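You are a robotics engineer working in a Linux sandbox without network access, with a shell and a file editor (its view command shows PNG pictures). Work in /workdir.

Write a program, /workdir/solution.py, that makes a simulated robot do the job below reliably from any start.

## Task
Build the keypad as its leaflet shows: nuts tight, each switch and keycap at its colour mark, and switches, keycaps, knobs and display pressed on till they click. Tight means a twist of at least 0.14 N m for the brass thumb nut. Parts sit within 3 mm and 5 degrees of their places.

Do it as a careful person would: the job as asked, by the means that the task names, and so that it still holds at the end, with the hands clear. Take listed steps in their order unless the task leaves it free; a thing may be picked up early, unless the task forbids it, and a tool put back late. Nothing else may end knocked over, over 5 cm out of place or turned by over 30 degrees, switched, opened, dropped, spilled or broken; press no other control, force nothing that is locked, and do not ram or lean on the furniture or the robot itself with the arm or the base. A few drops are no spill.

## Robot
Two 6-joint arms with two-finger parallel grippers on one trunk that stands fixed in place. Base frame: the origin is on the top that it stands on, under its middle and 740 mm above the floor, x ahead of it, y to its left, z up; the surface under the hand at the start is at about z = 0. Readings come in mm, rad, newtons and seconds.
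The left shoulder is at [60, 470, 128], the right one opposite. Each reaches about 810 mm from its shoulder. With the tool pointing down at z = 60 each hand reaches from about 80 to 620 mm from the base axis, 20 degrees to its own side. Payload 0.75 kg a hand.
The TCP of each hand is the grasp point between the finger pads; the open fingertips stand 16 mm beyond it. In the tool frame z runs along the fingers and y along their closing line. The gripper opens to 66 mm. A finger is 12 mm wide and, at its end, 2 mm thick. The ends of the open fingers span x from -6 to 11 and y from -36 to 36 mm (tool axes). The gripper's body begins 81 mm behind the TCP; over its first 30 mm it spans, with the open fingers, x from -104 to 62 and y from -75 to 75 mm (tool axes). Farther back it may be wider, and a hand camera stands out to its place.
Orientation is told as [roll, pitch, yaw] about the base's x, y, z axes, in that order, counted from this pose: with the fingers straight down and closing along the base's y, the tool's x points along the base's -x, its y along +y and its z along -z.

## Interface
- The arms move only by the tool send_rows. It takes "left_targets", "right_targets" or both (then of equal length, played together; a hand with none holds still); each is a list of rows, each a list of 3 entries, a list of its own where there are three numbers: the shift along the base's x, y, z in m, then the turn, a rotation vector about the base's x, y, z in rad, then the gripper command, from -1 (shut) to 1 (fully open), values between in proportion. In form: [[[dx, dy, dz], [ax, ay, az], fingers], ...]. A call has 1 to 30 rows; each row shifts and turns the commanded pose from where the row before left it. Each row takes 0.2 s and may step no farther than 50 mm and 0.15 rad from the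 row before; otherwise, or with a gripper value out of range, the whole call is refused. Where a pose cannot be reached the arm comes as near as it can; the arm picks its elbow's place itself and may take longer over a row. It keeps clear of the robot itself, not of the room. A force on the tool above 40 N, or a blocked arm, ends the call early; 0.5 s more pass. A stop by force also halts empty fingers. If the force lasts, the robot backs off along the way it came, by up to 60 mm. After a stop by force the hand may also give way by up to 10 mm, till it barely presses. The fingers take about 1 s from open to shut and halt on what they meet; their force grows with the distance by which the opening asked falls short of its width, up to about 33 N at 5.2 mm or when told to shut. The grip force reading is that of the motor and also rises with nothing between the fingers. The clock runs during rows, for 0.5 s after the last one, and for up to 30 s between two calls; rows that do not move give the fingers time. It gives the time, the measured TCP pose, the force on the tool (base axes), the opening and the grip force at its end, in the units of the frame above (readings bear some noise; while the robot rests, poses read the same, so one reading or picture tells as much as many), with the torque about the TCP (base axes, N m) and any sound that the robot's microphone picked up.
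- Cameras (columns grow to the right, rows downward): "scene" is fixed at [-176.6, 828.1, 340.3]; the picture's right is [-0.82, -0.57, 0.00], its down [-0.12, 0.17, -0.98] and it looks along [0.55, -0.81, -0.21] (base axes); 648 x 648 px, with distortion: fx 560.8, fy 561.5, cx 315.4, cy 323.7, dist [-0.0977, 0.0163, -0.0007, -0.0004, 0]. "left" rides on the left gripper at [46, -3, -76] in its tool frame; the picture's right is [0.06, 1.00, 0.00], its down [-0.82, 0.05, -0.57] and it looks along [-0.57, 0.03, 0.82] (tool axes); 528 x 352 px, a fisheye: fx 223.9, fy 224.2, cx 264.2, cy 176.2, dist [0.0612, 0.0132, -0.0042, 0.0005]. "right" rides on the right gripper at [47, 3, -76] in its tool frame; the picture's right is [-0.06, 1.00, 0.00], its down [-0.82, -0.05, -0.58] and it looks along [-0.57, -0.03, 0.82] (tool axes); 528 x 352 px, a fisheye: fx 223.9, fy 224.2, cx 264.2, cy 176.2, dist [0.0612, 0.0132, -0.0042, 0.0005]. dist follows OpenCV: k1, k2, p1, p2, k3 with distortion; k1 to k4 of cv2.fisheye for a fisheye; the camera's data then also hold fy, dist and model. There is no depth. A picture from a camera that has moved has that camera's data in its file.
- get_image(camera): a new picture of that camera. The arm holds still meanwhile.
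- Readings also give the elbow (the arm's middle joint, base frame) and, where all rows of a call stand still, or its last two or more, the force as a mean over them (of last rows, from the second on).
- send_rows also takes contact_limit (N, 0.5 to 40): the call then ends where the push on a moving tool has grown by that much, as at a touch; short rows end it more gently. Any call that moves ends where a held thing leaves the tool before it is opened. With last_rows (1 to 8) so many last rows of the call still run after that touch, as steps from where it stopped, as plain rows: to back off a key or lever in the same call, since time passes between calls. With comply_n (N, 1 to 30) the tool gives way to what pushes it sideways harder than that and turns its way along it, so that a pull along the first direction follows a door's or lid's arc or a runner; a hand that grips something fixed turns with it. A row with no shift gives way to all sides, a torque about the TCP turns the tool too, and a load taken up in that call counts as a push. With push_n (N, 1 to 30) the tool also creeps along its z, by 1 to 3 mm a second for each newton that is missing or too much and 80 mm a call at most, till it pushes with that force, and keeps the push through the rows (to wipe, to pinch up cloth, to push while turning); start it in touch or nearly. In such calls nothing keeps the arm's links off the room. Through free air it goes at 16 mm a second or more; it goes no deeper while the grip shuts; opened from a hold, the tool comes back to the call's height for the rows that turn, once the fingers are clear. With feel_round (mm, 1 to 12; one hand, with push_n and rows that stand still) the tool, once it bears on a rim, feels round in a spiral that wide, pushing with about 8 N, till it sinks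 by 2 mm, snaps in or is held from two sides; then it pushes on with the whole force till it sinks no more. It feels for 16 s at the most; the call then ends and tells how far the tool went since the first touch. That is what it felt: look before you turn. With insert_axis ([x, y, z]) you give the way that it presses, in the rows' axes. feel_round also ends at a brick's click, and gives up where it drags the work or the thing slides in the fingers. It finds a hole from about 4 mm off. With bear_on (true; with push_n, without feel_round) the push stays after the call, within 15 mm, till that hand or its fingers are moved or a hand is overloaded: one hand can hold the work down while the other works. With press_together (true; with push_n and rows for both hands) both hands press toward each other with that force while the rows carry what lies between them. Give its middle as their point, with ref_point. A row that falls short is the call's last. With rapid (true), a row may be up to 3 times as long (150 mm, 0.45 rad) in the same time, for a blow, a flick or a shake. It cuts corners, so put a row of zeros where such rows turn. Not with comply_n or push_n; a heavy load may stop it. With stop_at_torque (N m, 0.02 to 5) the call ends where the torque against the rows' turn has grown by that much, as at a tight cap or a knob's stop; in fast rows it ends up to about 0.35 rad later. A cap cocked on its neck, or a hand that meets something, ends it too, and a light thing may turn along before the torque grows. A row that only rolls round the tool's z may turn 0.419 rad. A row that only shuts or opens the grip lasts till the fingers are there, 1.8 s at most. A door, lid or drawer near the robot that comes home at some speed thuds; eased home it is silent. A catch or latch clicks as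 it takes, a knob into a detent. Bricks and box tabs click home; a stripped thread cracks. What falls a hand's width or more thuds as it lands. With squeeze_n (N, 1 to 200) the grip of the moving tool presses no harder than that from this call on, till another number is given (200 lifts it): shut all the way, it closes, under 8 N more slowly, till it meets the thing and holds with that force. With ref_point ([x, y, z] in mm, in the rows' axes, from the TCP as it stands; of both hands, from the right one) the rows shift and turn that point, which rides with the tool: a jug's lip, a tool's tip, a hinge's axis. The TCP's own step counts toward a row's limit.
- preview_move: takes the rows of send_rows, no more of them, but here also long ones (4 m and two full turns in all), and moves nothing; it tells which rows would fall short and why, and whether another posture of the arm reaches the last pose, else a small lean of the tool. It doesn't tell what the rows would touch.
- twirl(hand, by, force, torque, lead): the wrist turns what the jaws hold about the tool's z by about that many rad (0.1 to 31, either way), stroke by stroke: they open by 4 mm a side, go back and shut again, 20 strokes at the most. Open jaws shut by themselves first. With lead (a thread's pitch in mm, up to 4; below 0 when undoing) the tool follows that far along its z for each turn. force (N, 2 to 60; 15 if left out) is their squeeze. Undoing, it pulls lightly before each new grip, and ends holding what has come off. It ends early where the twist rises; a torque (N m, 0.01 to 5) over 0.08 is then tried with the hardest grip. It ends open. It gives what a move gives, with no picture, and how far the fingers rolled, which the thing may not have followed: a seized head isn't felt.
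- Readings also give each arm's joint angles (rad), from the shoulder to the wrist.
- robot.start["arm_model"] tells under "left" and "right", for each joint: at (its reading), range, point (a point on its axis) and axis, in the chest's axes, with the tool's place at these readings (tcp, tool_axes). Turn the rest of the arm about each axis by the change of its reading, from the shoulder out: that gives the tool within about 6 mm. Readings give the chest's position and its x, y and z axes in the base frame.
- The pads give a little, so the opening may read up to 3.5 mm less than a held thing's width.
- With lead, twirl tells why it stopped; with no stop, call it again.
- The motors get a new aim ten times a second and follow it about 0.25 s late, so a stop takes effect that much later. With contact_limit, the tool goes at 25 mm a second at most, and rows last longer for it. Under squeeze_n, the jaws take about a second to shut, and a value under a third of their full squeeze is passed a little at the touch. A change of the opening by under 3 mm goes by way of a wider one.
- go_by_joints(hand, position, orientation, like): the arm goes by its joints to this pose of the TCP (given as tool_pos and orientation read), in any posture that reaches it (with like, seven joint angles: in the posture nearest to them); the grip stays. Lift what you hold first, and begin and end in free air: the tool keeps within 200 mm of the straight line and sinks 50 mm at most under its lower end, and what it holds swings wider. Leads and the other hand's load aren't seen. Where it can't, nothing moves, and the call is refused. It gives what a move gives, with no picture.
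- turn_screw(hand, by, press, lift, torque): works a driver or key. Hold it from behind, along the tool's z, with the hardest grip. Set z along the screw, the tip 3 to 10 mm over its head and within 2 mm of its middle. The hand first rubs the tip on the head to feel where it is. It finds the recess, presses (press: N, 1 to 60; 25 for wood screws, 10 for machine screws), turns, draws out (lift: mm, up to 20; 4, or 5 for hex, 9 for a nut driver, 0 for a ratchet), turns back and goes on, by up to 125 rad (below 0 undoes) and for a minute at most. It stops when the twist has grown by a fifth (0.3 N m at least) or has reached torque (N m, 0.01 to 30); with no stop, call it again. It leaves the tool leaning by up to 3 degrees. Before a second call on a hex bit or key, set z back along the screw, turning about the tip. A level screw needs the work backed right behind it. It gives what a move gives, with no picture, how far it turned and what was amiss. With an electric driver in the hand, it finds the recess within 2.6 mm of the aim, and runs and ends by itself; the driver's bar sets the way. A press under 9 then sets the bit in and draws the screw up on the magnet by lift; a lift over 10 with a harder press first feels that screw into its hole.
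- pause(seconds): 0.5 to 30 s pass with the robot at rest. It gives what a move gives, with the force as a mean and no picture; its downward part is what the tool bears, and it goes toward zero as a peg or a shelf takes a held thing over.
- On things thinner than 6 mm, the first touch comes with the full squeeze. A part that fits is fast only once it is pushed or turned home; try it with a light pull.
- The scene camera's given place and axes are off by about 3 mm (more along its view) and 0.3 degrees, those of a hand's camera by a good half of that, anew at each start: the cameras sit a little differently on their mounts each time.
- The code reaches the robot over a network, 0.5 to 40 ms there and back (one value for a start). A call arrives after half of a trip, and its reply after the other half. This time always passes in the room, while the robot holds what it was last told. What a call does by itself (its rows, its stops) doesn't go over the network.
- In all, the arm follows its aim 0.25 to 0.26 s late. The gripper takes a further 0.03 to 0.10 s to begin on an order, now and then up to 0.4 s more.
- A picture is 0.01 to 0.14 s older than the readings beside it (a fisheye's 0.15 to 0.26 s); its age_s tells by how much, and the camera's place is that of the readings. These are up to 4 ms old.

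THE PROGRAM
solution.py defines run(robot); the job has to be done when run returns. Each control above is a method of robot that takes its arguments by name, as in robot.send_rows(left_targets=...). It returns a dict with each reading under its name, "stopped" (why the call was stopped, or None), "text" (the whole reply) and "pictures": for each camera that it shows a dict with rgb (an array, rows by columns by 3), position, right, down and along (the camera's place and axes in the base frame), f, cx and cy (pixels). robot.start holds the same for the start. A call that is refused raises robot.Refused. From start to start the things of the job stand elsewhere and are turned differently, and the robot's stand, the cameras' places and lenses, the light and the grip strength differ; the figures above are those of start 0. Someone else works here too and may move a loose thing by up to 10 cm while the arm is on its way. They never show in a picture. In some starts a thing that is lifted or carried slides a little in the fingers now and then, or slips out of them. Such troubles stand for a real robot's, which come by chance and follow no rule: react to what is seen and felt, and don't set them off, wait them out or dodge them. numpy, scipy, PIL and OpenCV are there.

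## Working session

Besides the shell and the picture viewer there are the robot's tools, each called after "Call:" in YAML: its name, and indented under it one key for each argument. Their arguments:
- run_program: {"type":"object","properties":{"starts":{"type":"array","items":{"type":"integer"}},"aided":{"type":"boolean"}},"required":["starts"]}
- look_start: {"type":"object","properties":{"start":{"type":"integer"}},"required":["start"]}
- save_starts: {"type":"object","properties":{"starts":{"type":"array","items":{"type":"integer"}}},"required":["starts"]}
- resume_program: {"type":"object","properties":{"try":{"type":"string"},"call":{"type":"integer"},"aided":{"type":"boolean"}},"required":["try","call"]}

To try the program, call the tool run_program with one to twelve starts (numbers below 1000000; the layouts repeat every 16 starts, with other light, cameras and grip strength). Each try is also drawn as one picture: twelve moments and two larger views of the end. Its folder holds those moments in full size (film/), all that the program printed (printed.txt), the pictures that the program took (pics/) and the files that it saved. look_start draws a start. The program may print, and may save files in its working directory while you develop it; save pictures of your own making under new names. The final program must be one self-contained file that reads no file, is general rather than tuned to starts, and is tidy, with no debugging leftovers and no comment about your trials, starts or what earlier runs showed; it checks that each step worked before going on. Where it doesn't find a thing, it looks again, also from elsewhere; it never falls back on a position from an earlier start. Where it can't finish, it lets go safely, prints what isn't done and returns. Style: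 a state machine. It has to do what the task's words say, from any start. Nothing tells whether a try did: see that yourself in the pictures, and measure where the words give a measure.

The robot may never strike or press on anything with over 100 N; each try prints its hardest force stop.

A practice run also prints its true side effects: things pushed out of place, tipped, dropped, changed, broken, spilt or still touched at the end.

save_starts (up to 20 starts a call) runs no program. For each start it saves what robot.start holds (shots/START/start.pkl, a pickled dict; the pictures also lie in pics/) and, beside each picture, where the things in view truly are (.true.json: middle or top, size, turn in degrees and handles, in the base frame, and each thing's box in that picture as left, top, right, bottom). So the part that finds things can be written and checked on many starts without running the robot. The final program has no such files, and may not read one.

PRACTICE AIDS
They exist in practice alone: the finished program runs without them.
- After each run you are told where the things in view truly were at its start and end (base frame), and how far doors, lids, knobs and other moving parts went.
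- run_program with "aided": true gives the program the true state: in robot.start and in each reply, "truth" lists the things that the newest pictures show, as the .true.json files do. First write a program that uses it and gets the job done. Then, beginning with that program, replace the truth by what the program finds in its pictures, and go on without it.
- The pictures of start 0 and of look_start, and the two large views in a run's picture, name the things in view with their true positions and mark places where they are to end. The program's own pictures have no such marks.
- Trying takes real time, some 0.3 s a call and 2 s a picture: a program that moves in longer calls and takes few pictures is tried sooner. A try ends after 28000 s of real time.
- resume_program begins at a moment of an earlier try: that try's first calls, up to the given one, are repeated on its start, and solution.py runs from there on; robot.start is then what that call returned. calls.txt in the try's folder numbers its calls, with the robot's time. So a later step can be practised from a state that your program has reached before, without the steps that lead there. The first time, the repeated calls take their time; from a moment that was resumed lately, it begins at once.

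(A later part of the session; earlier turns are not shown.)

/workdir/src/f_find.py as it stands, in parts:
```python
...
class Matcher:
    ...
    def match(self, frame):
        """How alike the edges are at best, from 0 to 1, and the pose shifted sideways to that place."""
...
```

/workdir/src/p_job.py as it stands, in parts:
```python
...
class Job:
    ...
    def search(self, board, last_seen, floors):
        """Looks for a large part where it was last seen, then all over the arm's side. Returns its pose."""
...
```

```bash
cd /workdir; cat > tmp/pp.py <<'E'
import re,sys
run,a=sys.argv[1],int(sys.argv[2]);n=0;out=[]
for l in open(f'/workdir/runs/{run}/log.txt'):
    m=re.search(r'#(\d+)',l)
    if m: n=int(m[1])
    if n<a: continue
    m=re.match(r'(press_part|press_again|pick_part|take_back) (\w+) (\w+) #(\d+)',l)
    if m: out.append(f'\n{m[1]} {m[2]} {m[3]} #{n}:')
    elif 'heard' in l: out.append(f"{n%100}:"+''.join({'snap':'s','pop':'P','thud':'T'}[w] for w in re.findall('snap|pop|thud',l)))
    elif re.match(r'  (reseated|regrip |pressed|felt round|on seat)|PULL|HEALED|JOB|trouble in p',l): out.append('|'+re.sub(r' +',' ',l.strip())[:44].replace('reseated','RS').replace('pressed again','PA'))
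print(run,' '.join(out))
E
python3 tmp/pp.py 034_start152 690; python3 tmp/pp.py 034_start146 1290;python3 tmp/pp.py 034_start147 1150 | head -8;python3 tmp/pp.py 034_start148 1320;python3 tmp/pp.py 034_start157 1370;python3 tmp/pp.py 034_start158 1360; python3 tmp/pp.py 034_start145 1330
```

```text
034_start152 
press_part yellow switch #702: |pressed [] [ 0.5 -0.7 11.3] |trouble in press_part: the yellow switch did 
pick_part yellow switch #717: 
pick_part yellow switch #747: 
pick_part yellow switch #775: 
press_part yellow switch #791: 99:s |pressed [1] [0.2 0.4 0.9] 
pick_part red cap #805: 
press_part red cap #825: 32:s |pressed [1] [0.1 0.1 1.2] 
pick_part brown cap #838: 
press_part brown cap #855: 61:s |pressed [1] [-0.3 0.3 1. ] 
pick_part blue cap #867: 
press_part blue cap #883: 89:s |pressed [1] [0. 0. 1.4] 91:P |on seat 1.06 [-0. 0.] blue 
press_again blue cap #895: |regrip 16.4 -1 |PA -1 |RS 0 1.0 [] 16.1 -1 |RS 0.07 -0.1 [] 16.1 -1 |RS 0.12 3.4 [] 15.5 -1 |on seat 0.92 [-0.5 1.6] blue 
press_again blue cap #945: |regrip 17.1 -1 |PA -1 |RS 0 -0.2 [] 17.1 -1 |RS 0.07 -0.3 [] 17.0 -1 |RS 0.12 -4.5 [] 16.9 -1 |on seat 0.95 [-0.5 0. ] brown 
press_again brown cap #997: 3:PP |regrip 16.7 -3 5:s 6:s |PA -1 |on seat 1.01 [-0.5 0. ] red 
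press_again red cap #1017: 25:PP |regrip 16.6 -3 27:ss |PA -1 |on seat 0.97 [ 0. -0.] white 
press_again white switch #1038: |regrip 14.1 -1 |PA -1 64:P 65:s |RS 0 -1.7 [-1, 1] 14.9 -1 |on seat 1.01 [0.6 0.5] green 
press_again green switch #1075: |regrip 14.8 -1 |PA -1 93:P 96:s |RS 0 -0.1 [-1, 1] 14.8 -1 |on seat 1.04 [0.6 0.5] yellow 
press_again yellow switch #1102: |regrip 14.5 -1 |PA -1 21:P 23:s |RS 0 0.3 [-1, 1] 14.5 -1 
pick_part white cap #1134: 
press_part white cap #1151: 57:s |pressed [1] [0.5 0.3 1.2] |on seat 0.89 [ 0.6 -0. ] white 
press_again white cap #1164: |regrip 16.5 -1 |PA -1 84:PP 86:ss |RS 0 -0.3 [-1, -1, 1, 1] 16.7 -1 
pick_part green cap #1192: 
press_part green cap #1215: 21:s |pressed [1] [0.1 0.5 1.5] |on seat 0.98 [ 0.6 -0. ] green 
press_again green cap #1227: |regrip 16.9 -1 |PA -1 44:P |RS 0 0.9 [-1] 17.0 -2 |RS 0.07 -0.2 [-1] 16.7 -2 |RS 0.12 0.0 [-1] 16.8 -2 |trouble in press_again: the green cap popped |on seat 0.68 [-1.1 0.1] green |on seat 0.72 [2.4 0. ] green 
take_back green cap #1280: |on seat 1.00 [-0.6 0.1] brass 
pick_part green cap #1434: 
press_part green cap #1454: 60:s |pressed [1] [-0.4 0.3 2.7] 
pick_part yellow cap #1467: 
press_part yellow cap #1485: 93:s |pressed [1] [0.4 0.3 1.4] |on seat 0.99 [0.6 0.5] yellow 
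press_again yellow cap #1499: |regrip 16.2 -1 |PA -1 21:P |RS 0 2.6 [-1] 16.8 -2 |RS 0.07 -0.4 [-1] 17.0 -2 |RS 0.12 -3.2 [-1] 17.0 -2 |trouble in press_again: the yellow cap poppe |on seat 0.67 [-1.7 0.1] yellow |on seat 0.64 [1.8 0.1] yellow 
take_back yellow cap #1555: 
pick_part yellow cap #1613: 
pick_part yellow cap #1641: 
press_part yellow cap #1657: 65:s |pressed [1] [0.4 0.5 1.5] 
pick_part purple display #1671: 
press_part purple display #1689: 95:s |pressed [1] [0.2 0.5 0.3]
034_start146 92:P |PULL blue cap [-1, -1, 1, 1, -1] t=2509 |on seat 0.99 [-1.1 0.6] blue 
press_again blue cap #1301: |regrip 16.7 -1 |PA -1 20:P 26:ss |RS 0 0.5 [-1, 1, 1] 16.6 0 |HEALED t=2554 undone [] deficit 0 50:P |PULL brown cap [-1] t=2591 |on seat 0.95 [-0.5 0.6] brown 
press_again brown cap #1358: |regrip 16.2 -1 |PA -1 77:P 81:ss |RS 0 0.8 [-1, 1, 1] 16.0 0 83:P |trouble in press_again: the brown cap popped |on seat 0.93 [-0.5 0.6] brown 
press_again brown cap #1389: |regrip 16.5 -1 |PA -1 7:P 12:ss |RS 0 0.7 [-1, 1, 1] 16.7 0 |HEALED t=2679 undone [] deficit 0 25:PP 27:ss 35:P |PULL green cap [-1, -1, 1, 1, -1] t=2723 |on seat 1.02 [0. 0.5] green 
press_again green cap #1445: |regrip 15.8 -1 |PA -1 62:P 66:ss |RS 0 0.4 [-1, 1, 1] 15.9 0 |HEALED t=2762 undone [] deficit 0
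034_start147 66:P 67:s 70:P |PULL green cap [-1, 1, -1] t=2172 |on seat 0.68 [-1.1 0.6] green |on seat 0.57 [-1.2 -0.6] green 
take_back green cap #1179:
034_start148 23:P |PULL white cap [-1] t=2605 |on seat 1.01 [0. 0.6] white 
press_again white cap #1339: |regrip 16.1 -1 |PA -1 |RS 0 3.7 [] 15.7 -1 |RS 0.07 -3.2 [] 16.6 -1 |RS 0.12 -0.4 [] 16.9 -1 |on seat 0.86 [ 1.1 -1.1] white 
press_again white cap #1391: |regrip 17.2 -1 |PA -1 |RS 0 -2.1 [] 16.9 -1 18:P 22:ss |RS 0.07 -2.8 [-1, 1, 1] 16.7 0 23:P |trouble in press_again: the white cap popped |on seat 1.00 [ 0.6 -0. ] white 
press_again white cap #1430: |regrip 16.6 -1 |PA -1 45:P 52:ss |RS 0 -0.6 [-1, 1, 1] 16.8 0 |HEALED t=2774 undone [] deficit 0
034_start157 |RS 0.12 2.9 [] 0.1 -1 |on seat 0.94 [ 0.6 -0. ] green 
press_again green cap #1401: |regrip 16.6 -1 |PA -1 19:P 24:ss |RS 0 0.4 [-1, 1, 1] 16.3 0 |HEALED t=2723 undone [] deficit 0 51:P |PULL white cap [-1] t=2764 |on seat 0.86 [ 0.6 -0. ] white 
press_again white cap #1460: |regrip 16.1 -1 |PA -1 |RS 0 1.1 [] 15.6 -1 |RS 0.07 3.4 [] 15.8 -1 |RS 0.12 -0.2 [] 15.9 -1 |on seat 0.61 [1.2 1. ] white 
press_again white cap #1511: |regrip 16.9 -1 |PA -1 |RS 0 0.0 [] 16.9 -1 |RS 0.07 -0.1 [] 17.1 -1 |RS 0.12 -0.3 [] 17.0 -1 |on seat 0.94 [ 0.6 -0. ] green 
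press_again green cap #1563: |regrip 16.4 -1 |PA -1 85:P |trouble in press_again: the right arm was st |on seat 0.64 [ 0. -0.] green |on seat 0.63 [ 1.5 -1.1] green 
take_back green cap #1595: |on seat 0.90 [ 0.6 -0. ] green 
press_again green switch #1600: |regrip 13.9 -1 |PA -1 29:P 32:s |RS 0 0.0 [-1, 1] 13.9 -1 |on seat 0.99 [ 0.6 -0. ] yellow 
press_again yellow cap #1638: 43:PP |regrip 16.1 -3 46:ss |PA -1
034_start158 78:P 79:sP |PULL yellow cap [-1, 1, -1] t=2672 |on seat 0.93 [ 0.6 -0. ] yellow 
press_again yellow cap #1385: |regrip 16.3 -1 |PA -1 |RS 0 0.4 [] 16.5 -1 |RS 0.07 -0.1 [] 16.3 -1 25:P 29:s |RS 0.12 2.9 [-1, 1] 16.3 -1 |on seat 0.61 [ 1.7 -0.7] yellow 
press_again yellow cap #1435: |regrip 17.0 -1 |PA -1 |RS 0 -2.1 [] 16.5 -1 |RS 0.07 -0.1 [] 16.9 -1 |RS 0.12 -0.3 [] 16.6 -1 |on seat 0.97 [ 0.5 -0. ] green 
press_again green cap #1485: |regrip 16.4 -1 |PA -1 8:P |RS 0 4.6 [-1] 16.0 -2 12:P |RS 0.07 -2.3 [-1, -1] 16.0 -3 23:s 25:P 33:s |RS 0.12 0.2 [-1, -1, 1, -1, 1] 15.7 -2 |trouble in press_again: the green cap popped |on seat 0.64 [-1.1 -0.4] green |on seat 0.68 [ 2.6 -1.6] green 
take_back green cap #1544: |on seat 0.96 [ 0.5 -0. ] green 
press_again green switch #1549: |regrip 14.7 -1 |PA -1 68:P 70:s |RS 0 -0.3 [-1, 1] 14.7 -1 |on seat 0.85 [ 0.5 -0. ] white 
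press_again white cap #1576: |regrip 16.7 -1 |PA -1 92:P 93:P 96:ss |RS 0 0.0 [-1, -1, 1, 1] 16.5 -1 |on seat 1.01 [-0. 0.] blue 
press_again blue cap #1602: |regrip 16.1 -1 |PA -1 22:P 25:s |RS 0 0.1 [-1, 1] 16.3 -1 27:P |RS 0.07 3.6 [-1, 1, -1] 16.0 -2 |RS 0.12 -3.3 [-1, 1, -1] 16.1 -2 |trouble in press_again: the blue cap popped 
034_start145 31:P 43:P 44:ss |PULL red cap [-1, -1, 1, 1] t=2498 |HEALED t=2498 undone ['green switch', 'green 63:P |PULL white cap [-1] t=2533 |on seat 1.07 [0. 0.6] white 
press_again white cap #1372: |regrip 16.3 -1 |PA -1 88:P 93:ss |RS 0 0.5 [-1, 1, 1] 16.5 0 |HEALED t=2572 undone ['green switch', 'green 16:PP 19:ss |PULL brown cap [-1, -1, 1, 1] t=2616 |HEALED t=2616 undone ['green switch', 'green 30:PP 32:ss 39:P |PULL red cap [-1, -1, 1, 1, -1] t=2651 |on seat 1.02 [-1. 1.2] red 
press_again red cap #1449: |regrip 16.2 -1 |PA -1 64:P 69:ss |RS 0 0.9 [-1, 1, 1] 15.9 0 |HEALED t=2687 undone ['green switch', 'green 90:P 92:P 93:ss |PULL brown cap [-1, -1, 1, 1] t=2724 |HEALED t=2724 undone ['green switch', 'green 15:P |PULL brown cap [-1] t=2762 |on seat 0.98 [-1.1 0.6] brown 
press_again brown cap #1524: |regrip 16.2 -1 |PA -1 40:P 44:ss |RS 0 0.8 [-1, 1, 1] 16.2 0 |HEALED t=2798 undone ['green switch', 'green
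```

```bash
cd /workdir; wc -l src/*; cat src/p_job.py
```

```text
   168 src/a_base.py
   165 src/b_view.py
    92 src/c_align.py
   228 src/d_boards.py
   209 src/e_small.py
   355 src/f_find.py
   343 src/m_arm.py
    84 src/n_survey.py
   190 src/o_plan.py
   863 src/p_job.py
  2697 total


# ---------------------------------------------------------------- the job

MOST_FAILURES = 14
OVER_KEYS = 56.0        # a height in the case's frame at which a part passes safely over all that is on it
GOOD_SHARE = 0.35       # of a large part's outline that a picture has to bear out
BOARD_FLOORS = (17, 4, 29)      # about how high a loose board lies: on the rack, on the bench, on the studs
SMALL_PARTS_REGION = np.array([(10, -580), (515, 140)])
BOARDS_REGION = np.array([(60, -120), (540, 450)])


class Step:
    """One board or small part that goes onto the case, or, without a place there, only out of its way."""

    def __init__(self, part, at=None, under=None, near=None):
        self.part, self.under, self.failures = part, under, 0
        self.near = near        # where to fetch it from, if that matters
        self.mounted = False    # whether it has been let go on its seat
        self.snapped = False    # whether it has been heard to snap in
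        self.twists = []        # what a nut has borne in each stroke
        self.board = part if isinstance(part, Board) else None
        if self.board:
            self.name, self.seat = part.name, pose(part.seat)
        else:
            self.kind, self.name = part[0], f"{part[1]} {part[0]}"
            self.shape, self.fitting = SHAPES[self.kind], FITTINGS[self.kind]
            self.seat = None if at is None else pose((*at, self.fitting.home))


def leaflet_steps():
    steps = []
    for board in BOARDS:
        steps.append(Step(board, under=steps[-1] if steps else None))
    plate = steps[-1]
    steps += [Step(("nut", "brass"), (x, STUD_Y), plate) for x in STUD_X]
    switches = [Step(("switch", colour), (KEY_X[colour], STUD_Y), plate) for colour in COLOURS]
    steps += switches + [Step(("cap", switch.part[1]), switch.seat[:2, 3], switch) for switch in switches]
    steps.append(Step(("display", "purple"), apply(pose(CIRCUIT.seat), HEADER.mean(axis=0))[:2], plate))
    return steps + [Step(("knob", "grey"), CIRCUIT.seat[:2] + at, plate) for at in ENCODERS]


class Job:
    """The state machine. Each state is a method that returns the next state."""

    def __init__(self, robot):
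        self.robot = robot
        self.left, self.right = Arm(robot, "left"), Arm(robot, "right")
        self.arm = self.left            # the arm at work; all poses are as this arm sees them
        self.to_do, self.done, self.left_undone = leaflet_steps(), [], []
        self.mat = self.case = self.case_goal = self.drag = None
        self.case_moves = 0
        self.case_seen = 0.0            # when a picture last bore out both the sides and the ends of the case
        self.overview = None            # a picture of the case from before a board in the hand hides it
        self.surveyed = False
        self.boards, self.homes = {}, {}    # where each loose board was last seen, and where it can be put back
        self.edge_grip = None           # the tool's pose in the frame of the board at hand, were it held by its edges
        self.doubted = []               # the steps that have been checked since a part popped out
        self.sightings = []
        self.target = None              # the sighting being fetched, with its pictures and its pose
        self.grip = self.held = None    # the grip in use, and the pose of the held part in the tool's frame

    def run(self):
        state = self.survey
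        while state:
            try:
                state = state()
            except Exception as trouble:
                log('TROUBLE',trouble,'' if isinstance(trouble,Trouble) else __import__('traceback').format_exc())  #dbg
                print(f"trouble in {state.__name__}: {trouble}")
                if state == self.finish or not self.to_do:
                    break
                self.step.failures += 1
                state = self.finish if self.step.failures > 2 * MOST_FAILURES else self.recover
        missing = [step.name for step in self.left_undone + self.to_do]
        missing += ["a part that popped out and did not click again"] * (self.right.clicks() < len(self.pressed()))
        print("not done: " + ", ".join(missing) if missing else "the keypad is built")

    @property
    def step(self):
        return self.to_do[0]

    # ------------------------------------------------------------ what lies where

    def pressed(self):
        """The steps done whose parts hold by a click."""
        return [step for step in self.done if not step.board and step.fitting.force]

    def holding(self):
        """Whether the fingers' opening fits the grip in use; an indirect grip may have the part by its corners."""
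        return self.arm.holds(self.grip.width, 2 if self.grip.direct else 9)

    def check_holding(self):
        if not self.holding():
            raise Trouble(f"the {self.step.name} is no longer in the hand")

    def keypad(self, *more):
        """The case with all that is on it by now, and with what these further steps add."""
        steps = self.done + list(more)
        blocks = [block(apply(step.seat, square(*step.shape.size)), step.fitting.home) for step in steps if not step.board]
        return stack([step.board for step in steps if step.board], blocks)

    def obstacles(self, but=None):
        """Boxes around the mat, the keypad and the loose small parts."""
        along = self.mat[1] - self.mat[0]
        boxes = [(level(self.mat[0], np.arctan2(along[1], along[0])), [(0, 0, -20), (np.linalg.norm(along), 840, MAT_TOP)])]
        boxes += [(self.case, corners) for corners in self.keypad().blocks + [block(square(*CASE.size), -20)]]
        boxes += [(self.case, block(circle(6, STUD_TOP, (x, STUD_Y)), 0)) for x in STUD_X]
        for sighting in self.sightings:
            score, part = sighting.best()
            if sighting is not but and score > 0.75:
                boxes.append((sighting.fits[part][1], block(square(*SHAPES[part[0]].size + 2), -10)))
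            elif sighting is not but and sighting.clearness > 0.25:
                boxes.append((pose(sighting.at), block(square(22, 22, 8), -20)))
        return boxes

    def free_spot(self, near):
        """A bare place on the mat, close to a point."""
        boards = [footprint(CASE, self.case)] + [footprint(board, frame) for board, frame in self.boards.items()]

        def cost(spot):
            room = [np.linalg.norm((spot - sighting.at)[:2]) - 12 for sighting in self.sightings]
            room += [-inside(corners, spot) for corners in boards]
            room += [inside(self.mat, spot), 540 - reach_of("right", spot)]
            return shortfall(np.array(room) / 42) + np.linalg.norm((spot - near)[:2]) / 600

        return min(ground_grid((210, -370), (440, 10), MAT_TOP, 12.0).reshape(-1, 3), key=cost)

    def look_past(self, view):
        """A copy of the picture without the pixels of the thing in the hand."""
        view = copy(view)
        if self.held is not None:
            corners = self.step.board.rim if self.step.board else self.step.shape.corners
            view.blank(apply(view.tool @ self.held, corners))
        return view

    def search(self, board, last_seen, floors):
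        """Looks for a large part where it was last seen, then all over the arm's side. Returns its pose."""
        self.arm.gap = self.arm.gap if self.held is not None else FULL_OPENING
        for all_over in (False, True):
            views = [self.look_past(view) for view in look_from(self.arm, SURVEYS[self.arm.side] * all_over)]
            at = (locate(views, board, floors, BENCH)[0] if all_over else last_seen)[:3, 3]
            views = []
            for _ in range(4):
                views.append(self.look_past(look_at(self.arm, at, 105, views)))
                frame, shares = locate(views, board, floors, at[:2] + [[-170], [170]])
                if min(shares) > GOOD_SHARE and len(views) > 1:
                    return frame
                if shares[0] > GOOD_SHARE:
                    at = (at + frame[:3, 3]) / 2
                elif len(views) > 1:
                    break
        raise Trouble(f"the {board.name} is not to be seen")

    def find_case(self):
        self.case = self.search(self.keypad(), self.case, [MAT_TOP + CASE_FEET])
        self.case_seen = self.arm.reply["time"]

    def sees_case(self, views):
        """Updates the case's pose if these pictures bear it out. Its ends, which may glare, need not show every time."""
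        keypad, now = self.keypad(), self.arm.reply["time"]
        rounds = [(4, NEAR, True), (4, WIDE, True)] + [(1.5, NEAR, False)] * (now < self.case_seen + 90)
        for lengthwise, reaches, with_ends in rounds:
            frame, (sides, ends) = follow_outlines(views, keypad, level(self.case[:3, 3], yaw_of(self.case)),
                                                   (lengthwise, 4, 3, 0.006, 0.006, 0.03), reaches)
            counts = follow_outlines.last  #dbg
            newest = follow_outlines(views[-1:], keypad, frame, (1, 1, 1, 0.003, 0.003, 0.005), (3, 2))[1][0]
            log('  case #%d'%views[-1].n,ps(frame),'by',(inverse(self.case)@frame)[:3,3].round(1),'%.2f %.2f'%(sides,ends),*counts,'newest %.2f'%newest)  #dbg
            shown = ends > GOOD_SHARE * (0.6 if sides > 0.6 else 1)
            if sides > GOOD_SHARE and newest > 0.6 * GOOD_SHARE and (shown or not with_ends):
                self.case, self.case_seen = frame, now if with_ends else self.case_seen
                return True
        return False

    def measure_case(self, views):
        if not self.sees_case(views):
            self.arm.rise(30)
            self.find_case()
            raise Trouble("the case was not where it had been")

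    def use(self, arm):
        if arm is not self.arm:
            park(self.arm)
            self.arm = arm
            self.find_case()

    def sight(self, views, region):
        """Renews the sightings in a region as far as these pictures show it, the wanted part on the keypad included."""
        self.sightings = [old for old in self.sightings if np.any(old.at[:2] < region[0])
                          or np.any(old.at[:2] > region[1]) or not clear_views(views, old.at, 1)]
        found = find_sightings(views, footprint(CASE, self.case), region)
        self.sightings += found
        if self.done and not self.step.board:
            for sighting in found:
                if sighting.best()[0] < 0.92 and sighting.score(self.step.part) < 0.74 and sighting.clearness > 0.15:
                    sighting.try_lying(views, self.step.part)
            twins = [step.seat[:3, 3] for step in self.done if step.part == self.step.part]
            twins += [CIRCUIT.seat + (*at, 0) for at in ENCODERS if self.step.kind != "knob"]
            self.sightings += find_strays(views, self.case, self.step.part, apply(self.case, np.reshape(twins, (-1, 3))))

    def look_along_keypad(self):
        views = []
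        for x in (-75, -75, 0, 0, 75, 75):
            views.append(look_at(self.arm, apply(self.case, (x, 0, 20)), 55, views[-1:], self.obstacles()))
        return views

    def look_around(self, at):
        views = []
        for _ in range(3):
            views.append(look_at(self.arm, at, 100, views))
        self.sight(views, np.clip(at[:2] + [[-130], [130]], *SMALL_PARTS_REGION))

    def seen_on_seat(self, view):
        """Whether the part shows on its seat, in this picture or else in one from elsewhere."""
        step, views = self.step, [view]
        while True:
            self.measure_case(views[-1:])
            seat = self.case @ step.seat
            score, frame = Matcher(views[-1], apply(seat, step.shape.middle), step.shape, 6).match(seat)
            log('  on seat %.2f'%score,(inverse(seat)@frame)[:2,3].round(1),paint_of(patches_of(views[-1:],step.kind,frame),step.kind,frame))  #dbg
            bare = likeness(views[-1:], "switch", self.case @ step.under.seat) if step.kind == "cap" else 0
            seen = score > max(SHOWN[step.kind], bare) and np.linalg.norm(step_to(seat, frame)[:2]) < 4
            if seen or len(views) > 1:
                return seen
            views.append(look_at(self.arm, seat[:3, 3], 55, views, self.obstacles()))

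    # ------------------------------------------------------------ states: the course of the job

    def survey(self):
        """Calibrates both arms and notes where the boards, the mat, the case and the small parts lie."""
        self.arm = self.left
        views = calibrate(self.left)
        self.boards = {board: locate(views, board, BOARD_FLOORS[:2], BOARDS_REGION)[0] for board in BOARDS}
        self.arm = self.right
        views = calibrate(self.right)
        self.mat = find_mat(views)
        self.case, shares = locate(views, CASE, [MAT_TOP + CASE_FEET], BENCH)
        if min(shares) < GOOD_SHARE:
            self.find_case()
        self.sight(views, SMALL_PARTS_REGION)
        align(self.right, views, touch_mat(self.right, [self.free_spot(near) for near in TOUCH_PLACES]))
        self.mat, self.surveyed = find_mat(views), True
        if min(shares) > GOOD_SHARE:
            self.case = follow_outlines(views, CASE, self.case, (8, 8, 10, 0.01, 0.01, 0.05), WIDE)[0]
        log('  case after touches',ps(self.case))  #dbg
        return self.choose_step

    def choose_step(self):
        while self.to_do and (self.step.failures > MOST_FAILURES or self.step.under in self.left_undone):
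            self.left_undone.append(self.to_do.pop(0))
        if not (self.to_do and self.step.mounted):
            self.doubt_a_part()
        if not self.to_do:
            return self.finish
        if not self.surveyed:
            return self.survey
        if self.step.seat is not None and self.plan_case():
            return self.clear_way
        self.use(self.left if self.step.board else self.right)
        if self.step.mounted:
            return self.check_board if self.step.board else self.check_part
        return self.find_board if self.step.board else self.find_part

    def doubt_a_part(self):
        """If a part has popped out, puts the nearest of those that have not been checked since back on the list."""
        if self.right.clicks() >= len(self.pressed()):
            self.doubted = []
            return
        hand = inverse(self.case) @ self.right.true_pose()
        on_top = [step for step in self.pressed() if all(other.under is not step for other in self.done)]
        on_top.sort(key=lambda step: np.linalg.norm(step_to(hand, step.seat)[:2]))
        # The first one, the likeliest by far, gets a second try.
        unchecked = [step for step in on_top if step not in self.doubted[1:]]
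        if unchecked:
            self.doubted.append(unchecked[0])
            self.redo(unchecked[0])

    def redo(self, step):
< truncated lines 291-591 >
...    lift = MAT_TOP * (inside(self.mat, sighting.at) + lowest > 0.5) - step.shape.lowest(frame)
        if not sighting.floor and (upright or abs(lift) < 5):
            frame = raised(frame, lift)
        grip = self.choose_grip(grips(arm.side, step.kind, frame, self.obstacles(but=sighting)))
        log('  grip cost %.2f'%grip.cost,'direct',grip.direct,'gap',grip.gap,ps(grip.part@grip.tool@hand_down((0,0,0))))  #dbg
        self.grip, arm.gap, frame = grip, grip.gap, grip.part
        arm.arrive(raised(frame @ grip.tool, 35))
        lean, standing = 0.1 * (not upright), upright and not sighting.floor
        spreads = (3, 3, 3 * (not standing), lean, lean, max(lean, 0.15 * bool(step.shape.period)))
        clear = apply(frame, step.shape.corners)[:, 2].max() + 3 - apply(frame @ grip.tool, finger_points(20))[:, 2].min()
        for height in (clear, 4):
            sighting.views = ([] if standing else sighting.views) + [arm.look()]
            frame = fit_shape(patches_of(sighting.views, step.kind, frame), step.part, frame, spreads, (3, 2, 1, 0, 0))
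            score = likeness(sighting.views[-1:], step.kind, frame)
            log('  pre #%d'%sighting.views[-1].n,ps(frame),'%.2f'%score)  #dbg
            if score < 0.3:
                raise Trouble(f"the {step.name} has moved")
            arm.land(raised(frame @ grip.tool, height), 1.2 if height > 4 else 0.8)
        arm.sink_to((frame @ grip.tool)[2, 3])
        arm.set_gap(0, HARDEST if grip.direct else 12)
        if not self.holding():
            arm.set_gap(grip.gap)
            raise Trouble(f"the fingers missed the {step.name}")
        # The pads centre and square the part; they leave its place and its lean along their faces as it was.
        off = step_to(inverse(grip.tool), inverse(arm.true_pose()) @ frame)
        self.held = nudged(inverse(grip.tool), off * (1, 0, 1, 0, 1, 0))
        log('  shut',arm.reading('opening'),'off',off.round(2))  #dbg
        self.sightings = [other for other in self.sightings if np.linalg.norm((other.at - sighting.at)[:2]) > 12]
        arm.shift(35 * UP, pace=12)
        self.check_holding()
        return self.check_hold if grip.direct and step.seat is not None else self.set_part_down

    def measure_part(self):
        """Updates the pose of the part in the hand. One picture tells little of its depth and lean."""
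        arm, step = self.arm, self.step
        self.check_holding()
        view = arm.look().in_tool()
        patches = patches_of([view], step.kind, self.held)
        frame = fit_shape(patches, step.part, self.held, (4, 0.5, 4, 0.01, 0.15, 0.01), (4, 3, 2, 1, 0, 0, 0))
        loose = frame  #dbg
        if abs(step_to(self.held, frame)[4]) < 0.2:
            before, after = (apply(entry, step.shape.middle) - view.camera[:3, 3] for entry in (self.held, frame))
            across_sight = np.linalg.norm(np.cross(unit(before), after))
            slid = abs(after[2] - before[2]) > (2.5 if across_sight > 1.5 else 4.5)
            shift = after * (1 if slid else before[2] / after[2]) - before
            frame = fit_shape(patches, step.part, pose(shift) @ self.held, (2, 0.5, 2 * slid, 0, 0, 0), (1, 0, 0))
        log('  hold #%d'%view.n,'loose',(step_to(self.held,loose)*[1,1,1,57,57,57]).round(1),'%.2f'%likeness([view],step.kind,loose),'taken',step_to(self.held,frame)[:3].round(1),'%.2f'%likeness([view],step.kind,frame),'at',frame[:3,3].round(1))  #dbg
        gain = likeness([view], step.kind, frame) - likeness([view], step.kind, self.held)
        log('    gain %.2f'%gain)  #dbg
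        if gain > 0.03 or gain > -0.02 and np.linalg.norm(step_to(self.held, frame)[:3]) < 1.2:
            self.held = frame

    def set_part_down(self):
        """Stands the part on a bare place, as upright as it goes, to take it anew from there."""
        arm, step = self.arm, self.step
        spot = self.free_spot(np.array([300, -230, 0]))
        goal = setting_down(arm.side, step.kind, self.held, spot, self.obstacles())
        arm.arrive(raised(goal, 35))
        self.measure_part()
        goal = setting_down(arm.side, step.kind, self.held, spot, self.obstacles())
        log('  set down',ps(goal@self.held),'tool',ps(goal@hand_down((0,0,0))))  #dbg
        arm.arrive(raised(goal, 20), over=0)
        arm.land(raised(goal, 10), 2.0)
        arm.feel_down(18)
        frame = arm.true_pose() @ self.held
        arm.set_gap(arm.reading("opening") + LETTING_GO)
        self.held = None
        self.sightings.append(Sighting(apply(frame, step.shape.middle), 0.5, {step.part: (0.76, frame)}, disturbed=True))
        step.failures += 1
        arm.rise(45)
        return self.choose_step

    # ------------------------------------------------------------ states: mounting a small part

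    def at_seat(self, tool, height):
        """This tool pose, given in the part's frame, with the part this high over its seat and either way round."""
        # The camera sees the case best when it looks from the middle toward the nearer end.
        seat, side = self.step.seat, self.arm.side
        tools = [self.case @ seat @ level((0, 0, 0), np.pi * (seat[0, 3] < 0) + turn) @ tool for turn in (0, np.pi)]
        return raised(tools[strain(side, tools[0]) > strain(side, tools[1]) + 0.4], height)

    def mounting_pose(self, height):
        """The tool pose that has the held part this high over where it first meets its seat."""
        return self.at_seat(inverse(self.held), self.step.fitting.entry - self.step.fitting.home + height)

    def check_hold(self):
        """Measures the part in the fingers against the bare mat beside the keypad."""
        tool = self.mounting_pose(20)
        tool[:2, 3] = self.free_spot(tool[:3, 3])[:2]
        self.arm.go(tool)
        self.measure_part()
        off = step_to(inverse(self.grip.tool), self.held)
        if abs(off[0]) > 4 or not -3 < off[2] < 3.5 or abs(off[4]) > 0.1:
            return self.set_part_down
        return self.align_part

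    def align_part(self):
        """Looks at the seat and brings the part close over it."""
        arm = self.arm
        arm.arrive(self.mounting_pose(OVER_KEYS - self.step.fitting.entry) @ pose((-30, 0, 0)))
        overview = self.look_past(arm.look())
        self.measure_case([overview])
        arm.land(self.mounting_pose(12), attempts=1)
        self.measure_case([overview, self.look_past(arm.look())])
        for _ in range(2):
            miss = arm.land(self.mounting_pose(8), 0.55, attempts=5)
            log('  hover miss',(step_to(arm.true_pose(), self.mounting_pose(8))*[1,1,1,57,57,57]).round(1))  #dbg
            if np.linalg.norm(miss[:2]) < 0.7 and abs(miss[2]) < 3:
                break
        self.check_holding()
        return self.start_nut if self.step.kind == "nut" else self.press_part

    def above_seat(self):
        return (inverse(self.case @ self.step.seat) @ self.arm.true_pose() @ self.held)[:3, 3]

    def clicks_due(self):
        """The count of clicks once this part and all before it are home."""
        return max(self.arm.clicks(), len(self.pressed())) + 1

    def let_go(self, width):
        """Opens the fingers while they still press a little; easing off fully would wrench the part sideways."""
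        self.arm.ease_off(0.5)
        self.arm.set_gap(width + LETTING_GO)
        self.held, self.step.mounted = None, True
        self.arm.rise(60)

    def press_part(self):
        """Presses the part on until it clicks; where it bears on a rim, the hand feels round for the way in."""
        arm, step = self.arm, self.step
        heard, found = len(arm.sounds), step.fitting.found - step.fitting.home
        arm.press(step.fitting.force, self.above_seat()[2] + 6, self.clicks_due(), self.above_seat()[2] - found)
        log('  pressed',arm.sounds[heard:],self.above_seat().round(1))  #dbg
        if SNAP not in arm.sounds[heard:] and self.above_seat()[2] > found and self.holding():
            arm.ease_off()
            arm.feel_round(step.fitting.force)
            log('  felt round',arm.sounds[heard:],self.above_seat().round(1))  #dbg
        step.snapped, (*aside, height) = SNAP in arm.sounds[heard:], self.above_seat()
        sunk = -2.5 < height < found and np.hypot(*aside) < 2.5 and step.kind != "cap" and self.holding()
        if not step.snapped and not sunk:
            raise Trouble(f"the {step.name} did not go in")
        self.let_go(self.grip.width)
        return self.step_done if step.snapped else self.check_part

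    def reach_around(self, room):
        """Centres the fingers, open by this much more than its width, around the part on its seat."""
        arm, around = self.arm, self.at_seat(direct_grip(self.step.kind), 0.5)
        arm.gap = self.step.shape.size[0] + room
        arm.arrive(raised(around, 30))
        arm.land(raised(around, 4), 0.7)
        arm.sink_to(around[2, 3])

    def reseat(self, rock):
        """Draws the part up a little and presses it down again, for a catch that has let go takes only then.

        The switch under a keycap takes only once the keycap has come off it, so that is rocked and held lightly."""
        arm, loaded = self.arm, self.arm.aim
        if self.step.kind == "cap":
            arm.ease_off()
            arm.move([arm.aim @ pose(TIPS, (0, rock * way, 0)) @ pose(-TIPS) for way in (1, 1, 0, -1, -1, 0, 0) if rock])
            arm.set_gap(0, 4)
            arm.draw_up(4.5, step=3)
            arm.set_gap(0)
        else:
            arm.draw_up(1.5, step=3)
        arm.move(line(arm.aim, loaded, 2.0) + [loaded] * 3)

    def press_again(self):
        """Takes hold of a part on its seat that has not clicked or may have popped out, and presses it home."""
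        arm, step = self.arm, self.step
        width, heard, due = step.shape.size[0], len(arm.sounds), self.clicks_due()
        self.reach_around(14)
        arm.set_gap(0)
        log('  regrip',arm.reading('opening'),arm.clicks()-due)  #dbg
        if not arm.holds(width, 3):
            arm.set_gap(width + LETTING_GO)
            arm.rise(45)
            return self.take_back
        arm.press(step.fitting.force + 2, 8, due)
        log('  pressed again',arm.clicks()-due)  #dbg
        all_taken = [SNAP] * (2 if step.kind == "cap" else 1)
        for rock in (0, 0.07, 0.12):
            if arm.clicks() < due and arm.sounds[heard:][-len(all_taken):] != all_taken and arm.holds(width, 3):
                z=arm.read_pose()[2,3]  #dbg
                self.reseat(rock)
                log('  reseated',rock,'%.1f'%(arm.read_pose()[2,3]-z),arm.sounds[heard:],arm.reading('opening'),arm.clicks()-due)  #dbg
        self.let_go(width)
        sounds = arm.sounds[heard:]
        step.snapped |= SNAP in sounds
        if sum(sounds) < 0 or sounds[-1:] == [POP]:
            raise Trouble(f"the {step.name} popped out")
        return self.step_done if step.snapped else self.take_back

    def take_back(self):
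        """The part is not home, so it counts as a loose part that lies on the keypad."""
        step = self.step
        frame, step.mounted, step.snapped, step.twists = self.case @ step.seat, False, False, []
        self.sightings.append(Sighting(apply(frame, step.shape.middle), 0.5, {step.part: (0.76, frame)}, True, frame[2, 3]))
        raise Trouble(f"the {step.name} is not home")

    def check_part(self):
        """Looks whether the part that was let go is on its seat."""
        self.arm.gap = 40
        self.arm.go(self.at_seat(grip_pose((0, 0, 0)) @ pose((-15, 0, 0)), 48))
        if not self.seen_on_seat(self.arm.look()):
            return self.take_back
        if self.step.kind == "nut":
            return self.take_nut_anew
        return self.step_done if self.arm.clicks() > len(self.pressed()) else self.press_again

    # ------------------------------------------------------------ states: the nuts

    def start_nut(self):
        """Sets the nut onto the stud and loosens the grip."""
        arm = self.arm
        if not arm.feel_down(13):
            raise Trouble("the nut did not meet the stud")
        log('  on stud',self.above_seat().round(1))  #dbg
        if np.linalg.norm(self.above_seat()[:2]) > 1.3 and self.step.failures < 4:
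            raise Trouble("the nut came down beside the stud's middle")
        self.held, self.step.mounted = None, True
        arm.set_gap(0, 15)
        return self.run_nut_down

    def regrip_nut(self, squeeze):
        """Opens the fingers, rolls back, and shuts them again around the stud. Returns whether they hold the nut."""
        arm = self.arm
        arm.set_gap(28)
        between_tips = apply(arm.true_pose(), TIPS - (NUT_OFF_MIDDLE, 0, 0))
        off = apply(self.case @ self.step.seat, 5.5 * UP) - between_tips
        arm.shift(np.clip(0.4 * off, -2, 2))
        arm.roll_to(-2.2)
        arm.set_gap(0, squeeze)
        log('    regrip off',off.round(1),'op',arm.reading('opening'))  #dbg
        return arm.holds(self.step.shape.size[0])

    def leave_nut(self):
        self.arm.set_gap(self.step.shape.size[0] + LETTING_GO)
        self.arm.rise(45)

    def run_nut_down(self):
        """Turns the nut with a light grip until it goes hard."""
        for _ in range(14):
            if self.arm.roll_to(2.5, stop_at_torque=0.1) or not self.regrip_nut(15):
                break
        self.leave_nut()
        return self.check_part

    def take_nut_anew(self):
        self.reach_around(12)
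        return self.tighten_nut

    def twist_nut(self, idle):
        """One short stroke. Returns the highest twist that the nut has borne, beyond the wrist's idle twist."""
        twists = []
        while len(twists) < 5 and self.arm.sure_of_aim and max(twists, default=0) < TIGHT + 0.05:
            self.arm.roll(0.2, 0.1)
            twists.append(self.arm.twist() - idle)
        log('    twists',np.round(twists,2),'idle %.2f'%idle)  #dbg
        return max(twists, default=0)

    def tighten_nut(self):
        """Turns the nut with the hardest grip until it has twice borne more than the twist asked for."""
        arm, step, idle = self.arm, self.step, []
        for _ in range(3):
            arm.roll(0.1)
            idle.append(arm.twist())
        for stroke in range(6):
            if not arm.sure_of_aim or not self.regrip_nut(HARDEST):
                break
            step.twists.append(self.twist_nut(np.mean(idle)))
            if sorted([0] + step.twists)[-2] > TIGHT + (0.03 if len(step.twists) < 6 else 0.01):
                self.leave_nut()
                return self.step_done
            if stroke and max(step.twists[-2:]) < 0.06 and step.failures < MOST_FAILURES and self.regrip_nut(15):
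                step.failures, step.twists = step.failures + 1, []
                return self.run_nut_down
        bare_stud = stroke == 0 and arm.reading("opening") < 8
        self.leave_nut()
        if bare_stud:
            return self.take_back
        raise Trouble("the nut is not tight yet")


def run(robot):
    Job(robot).run()
```

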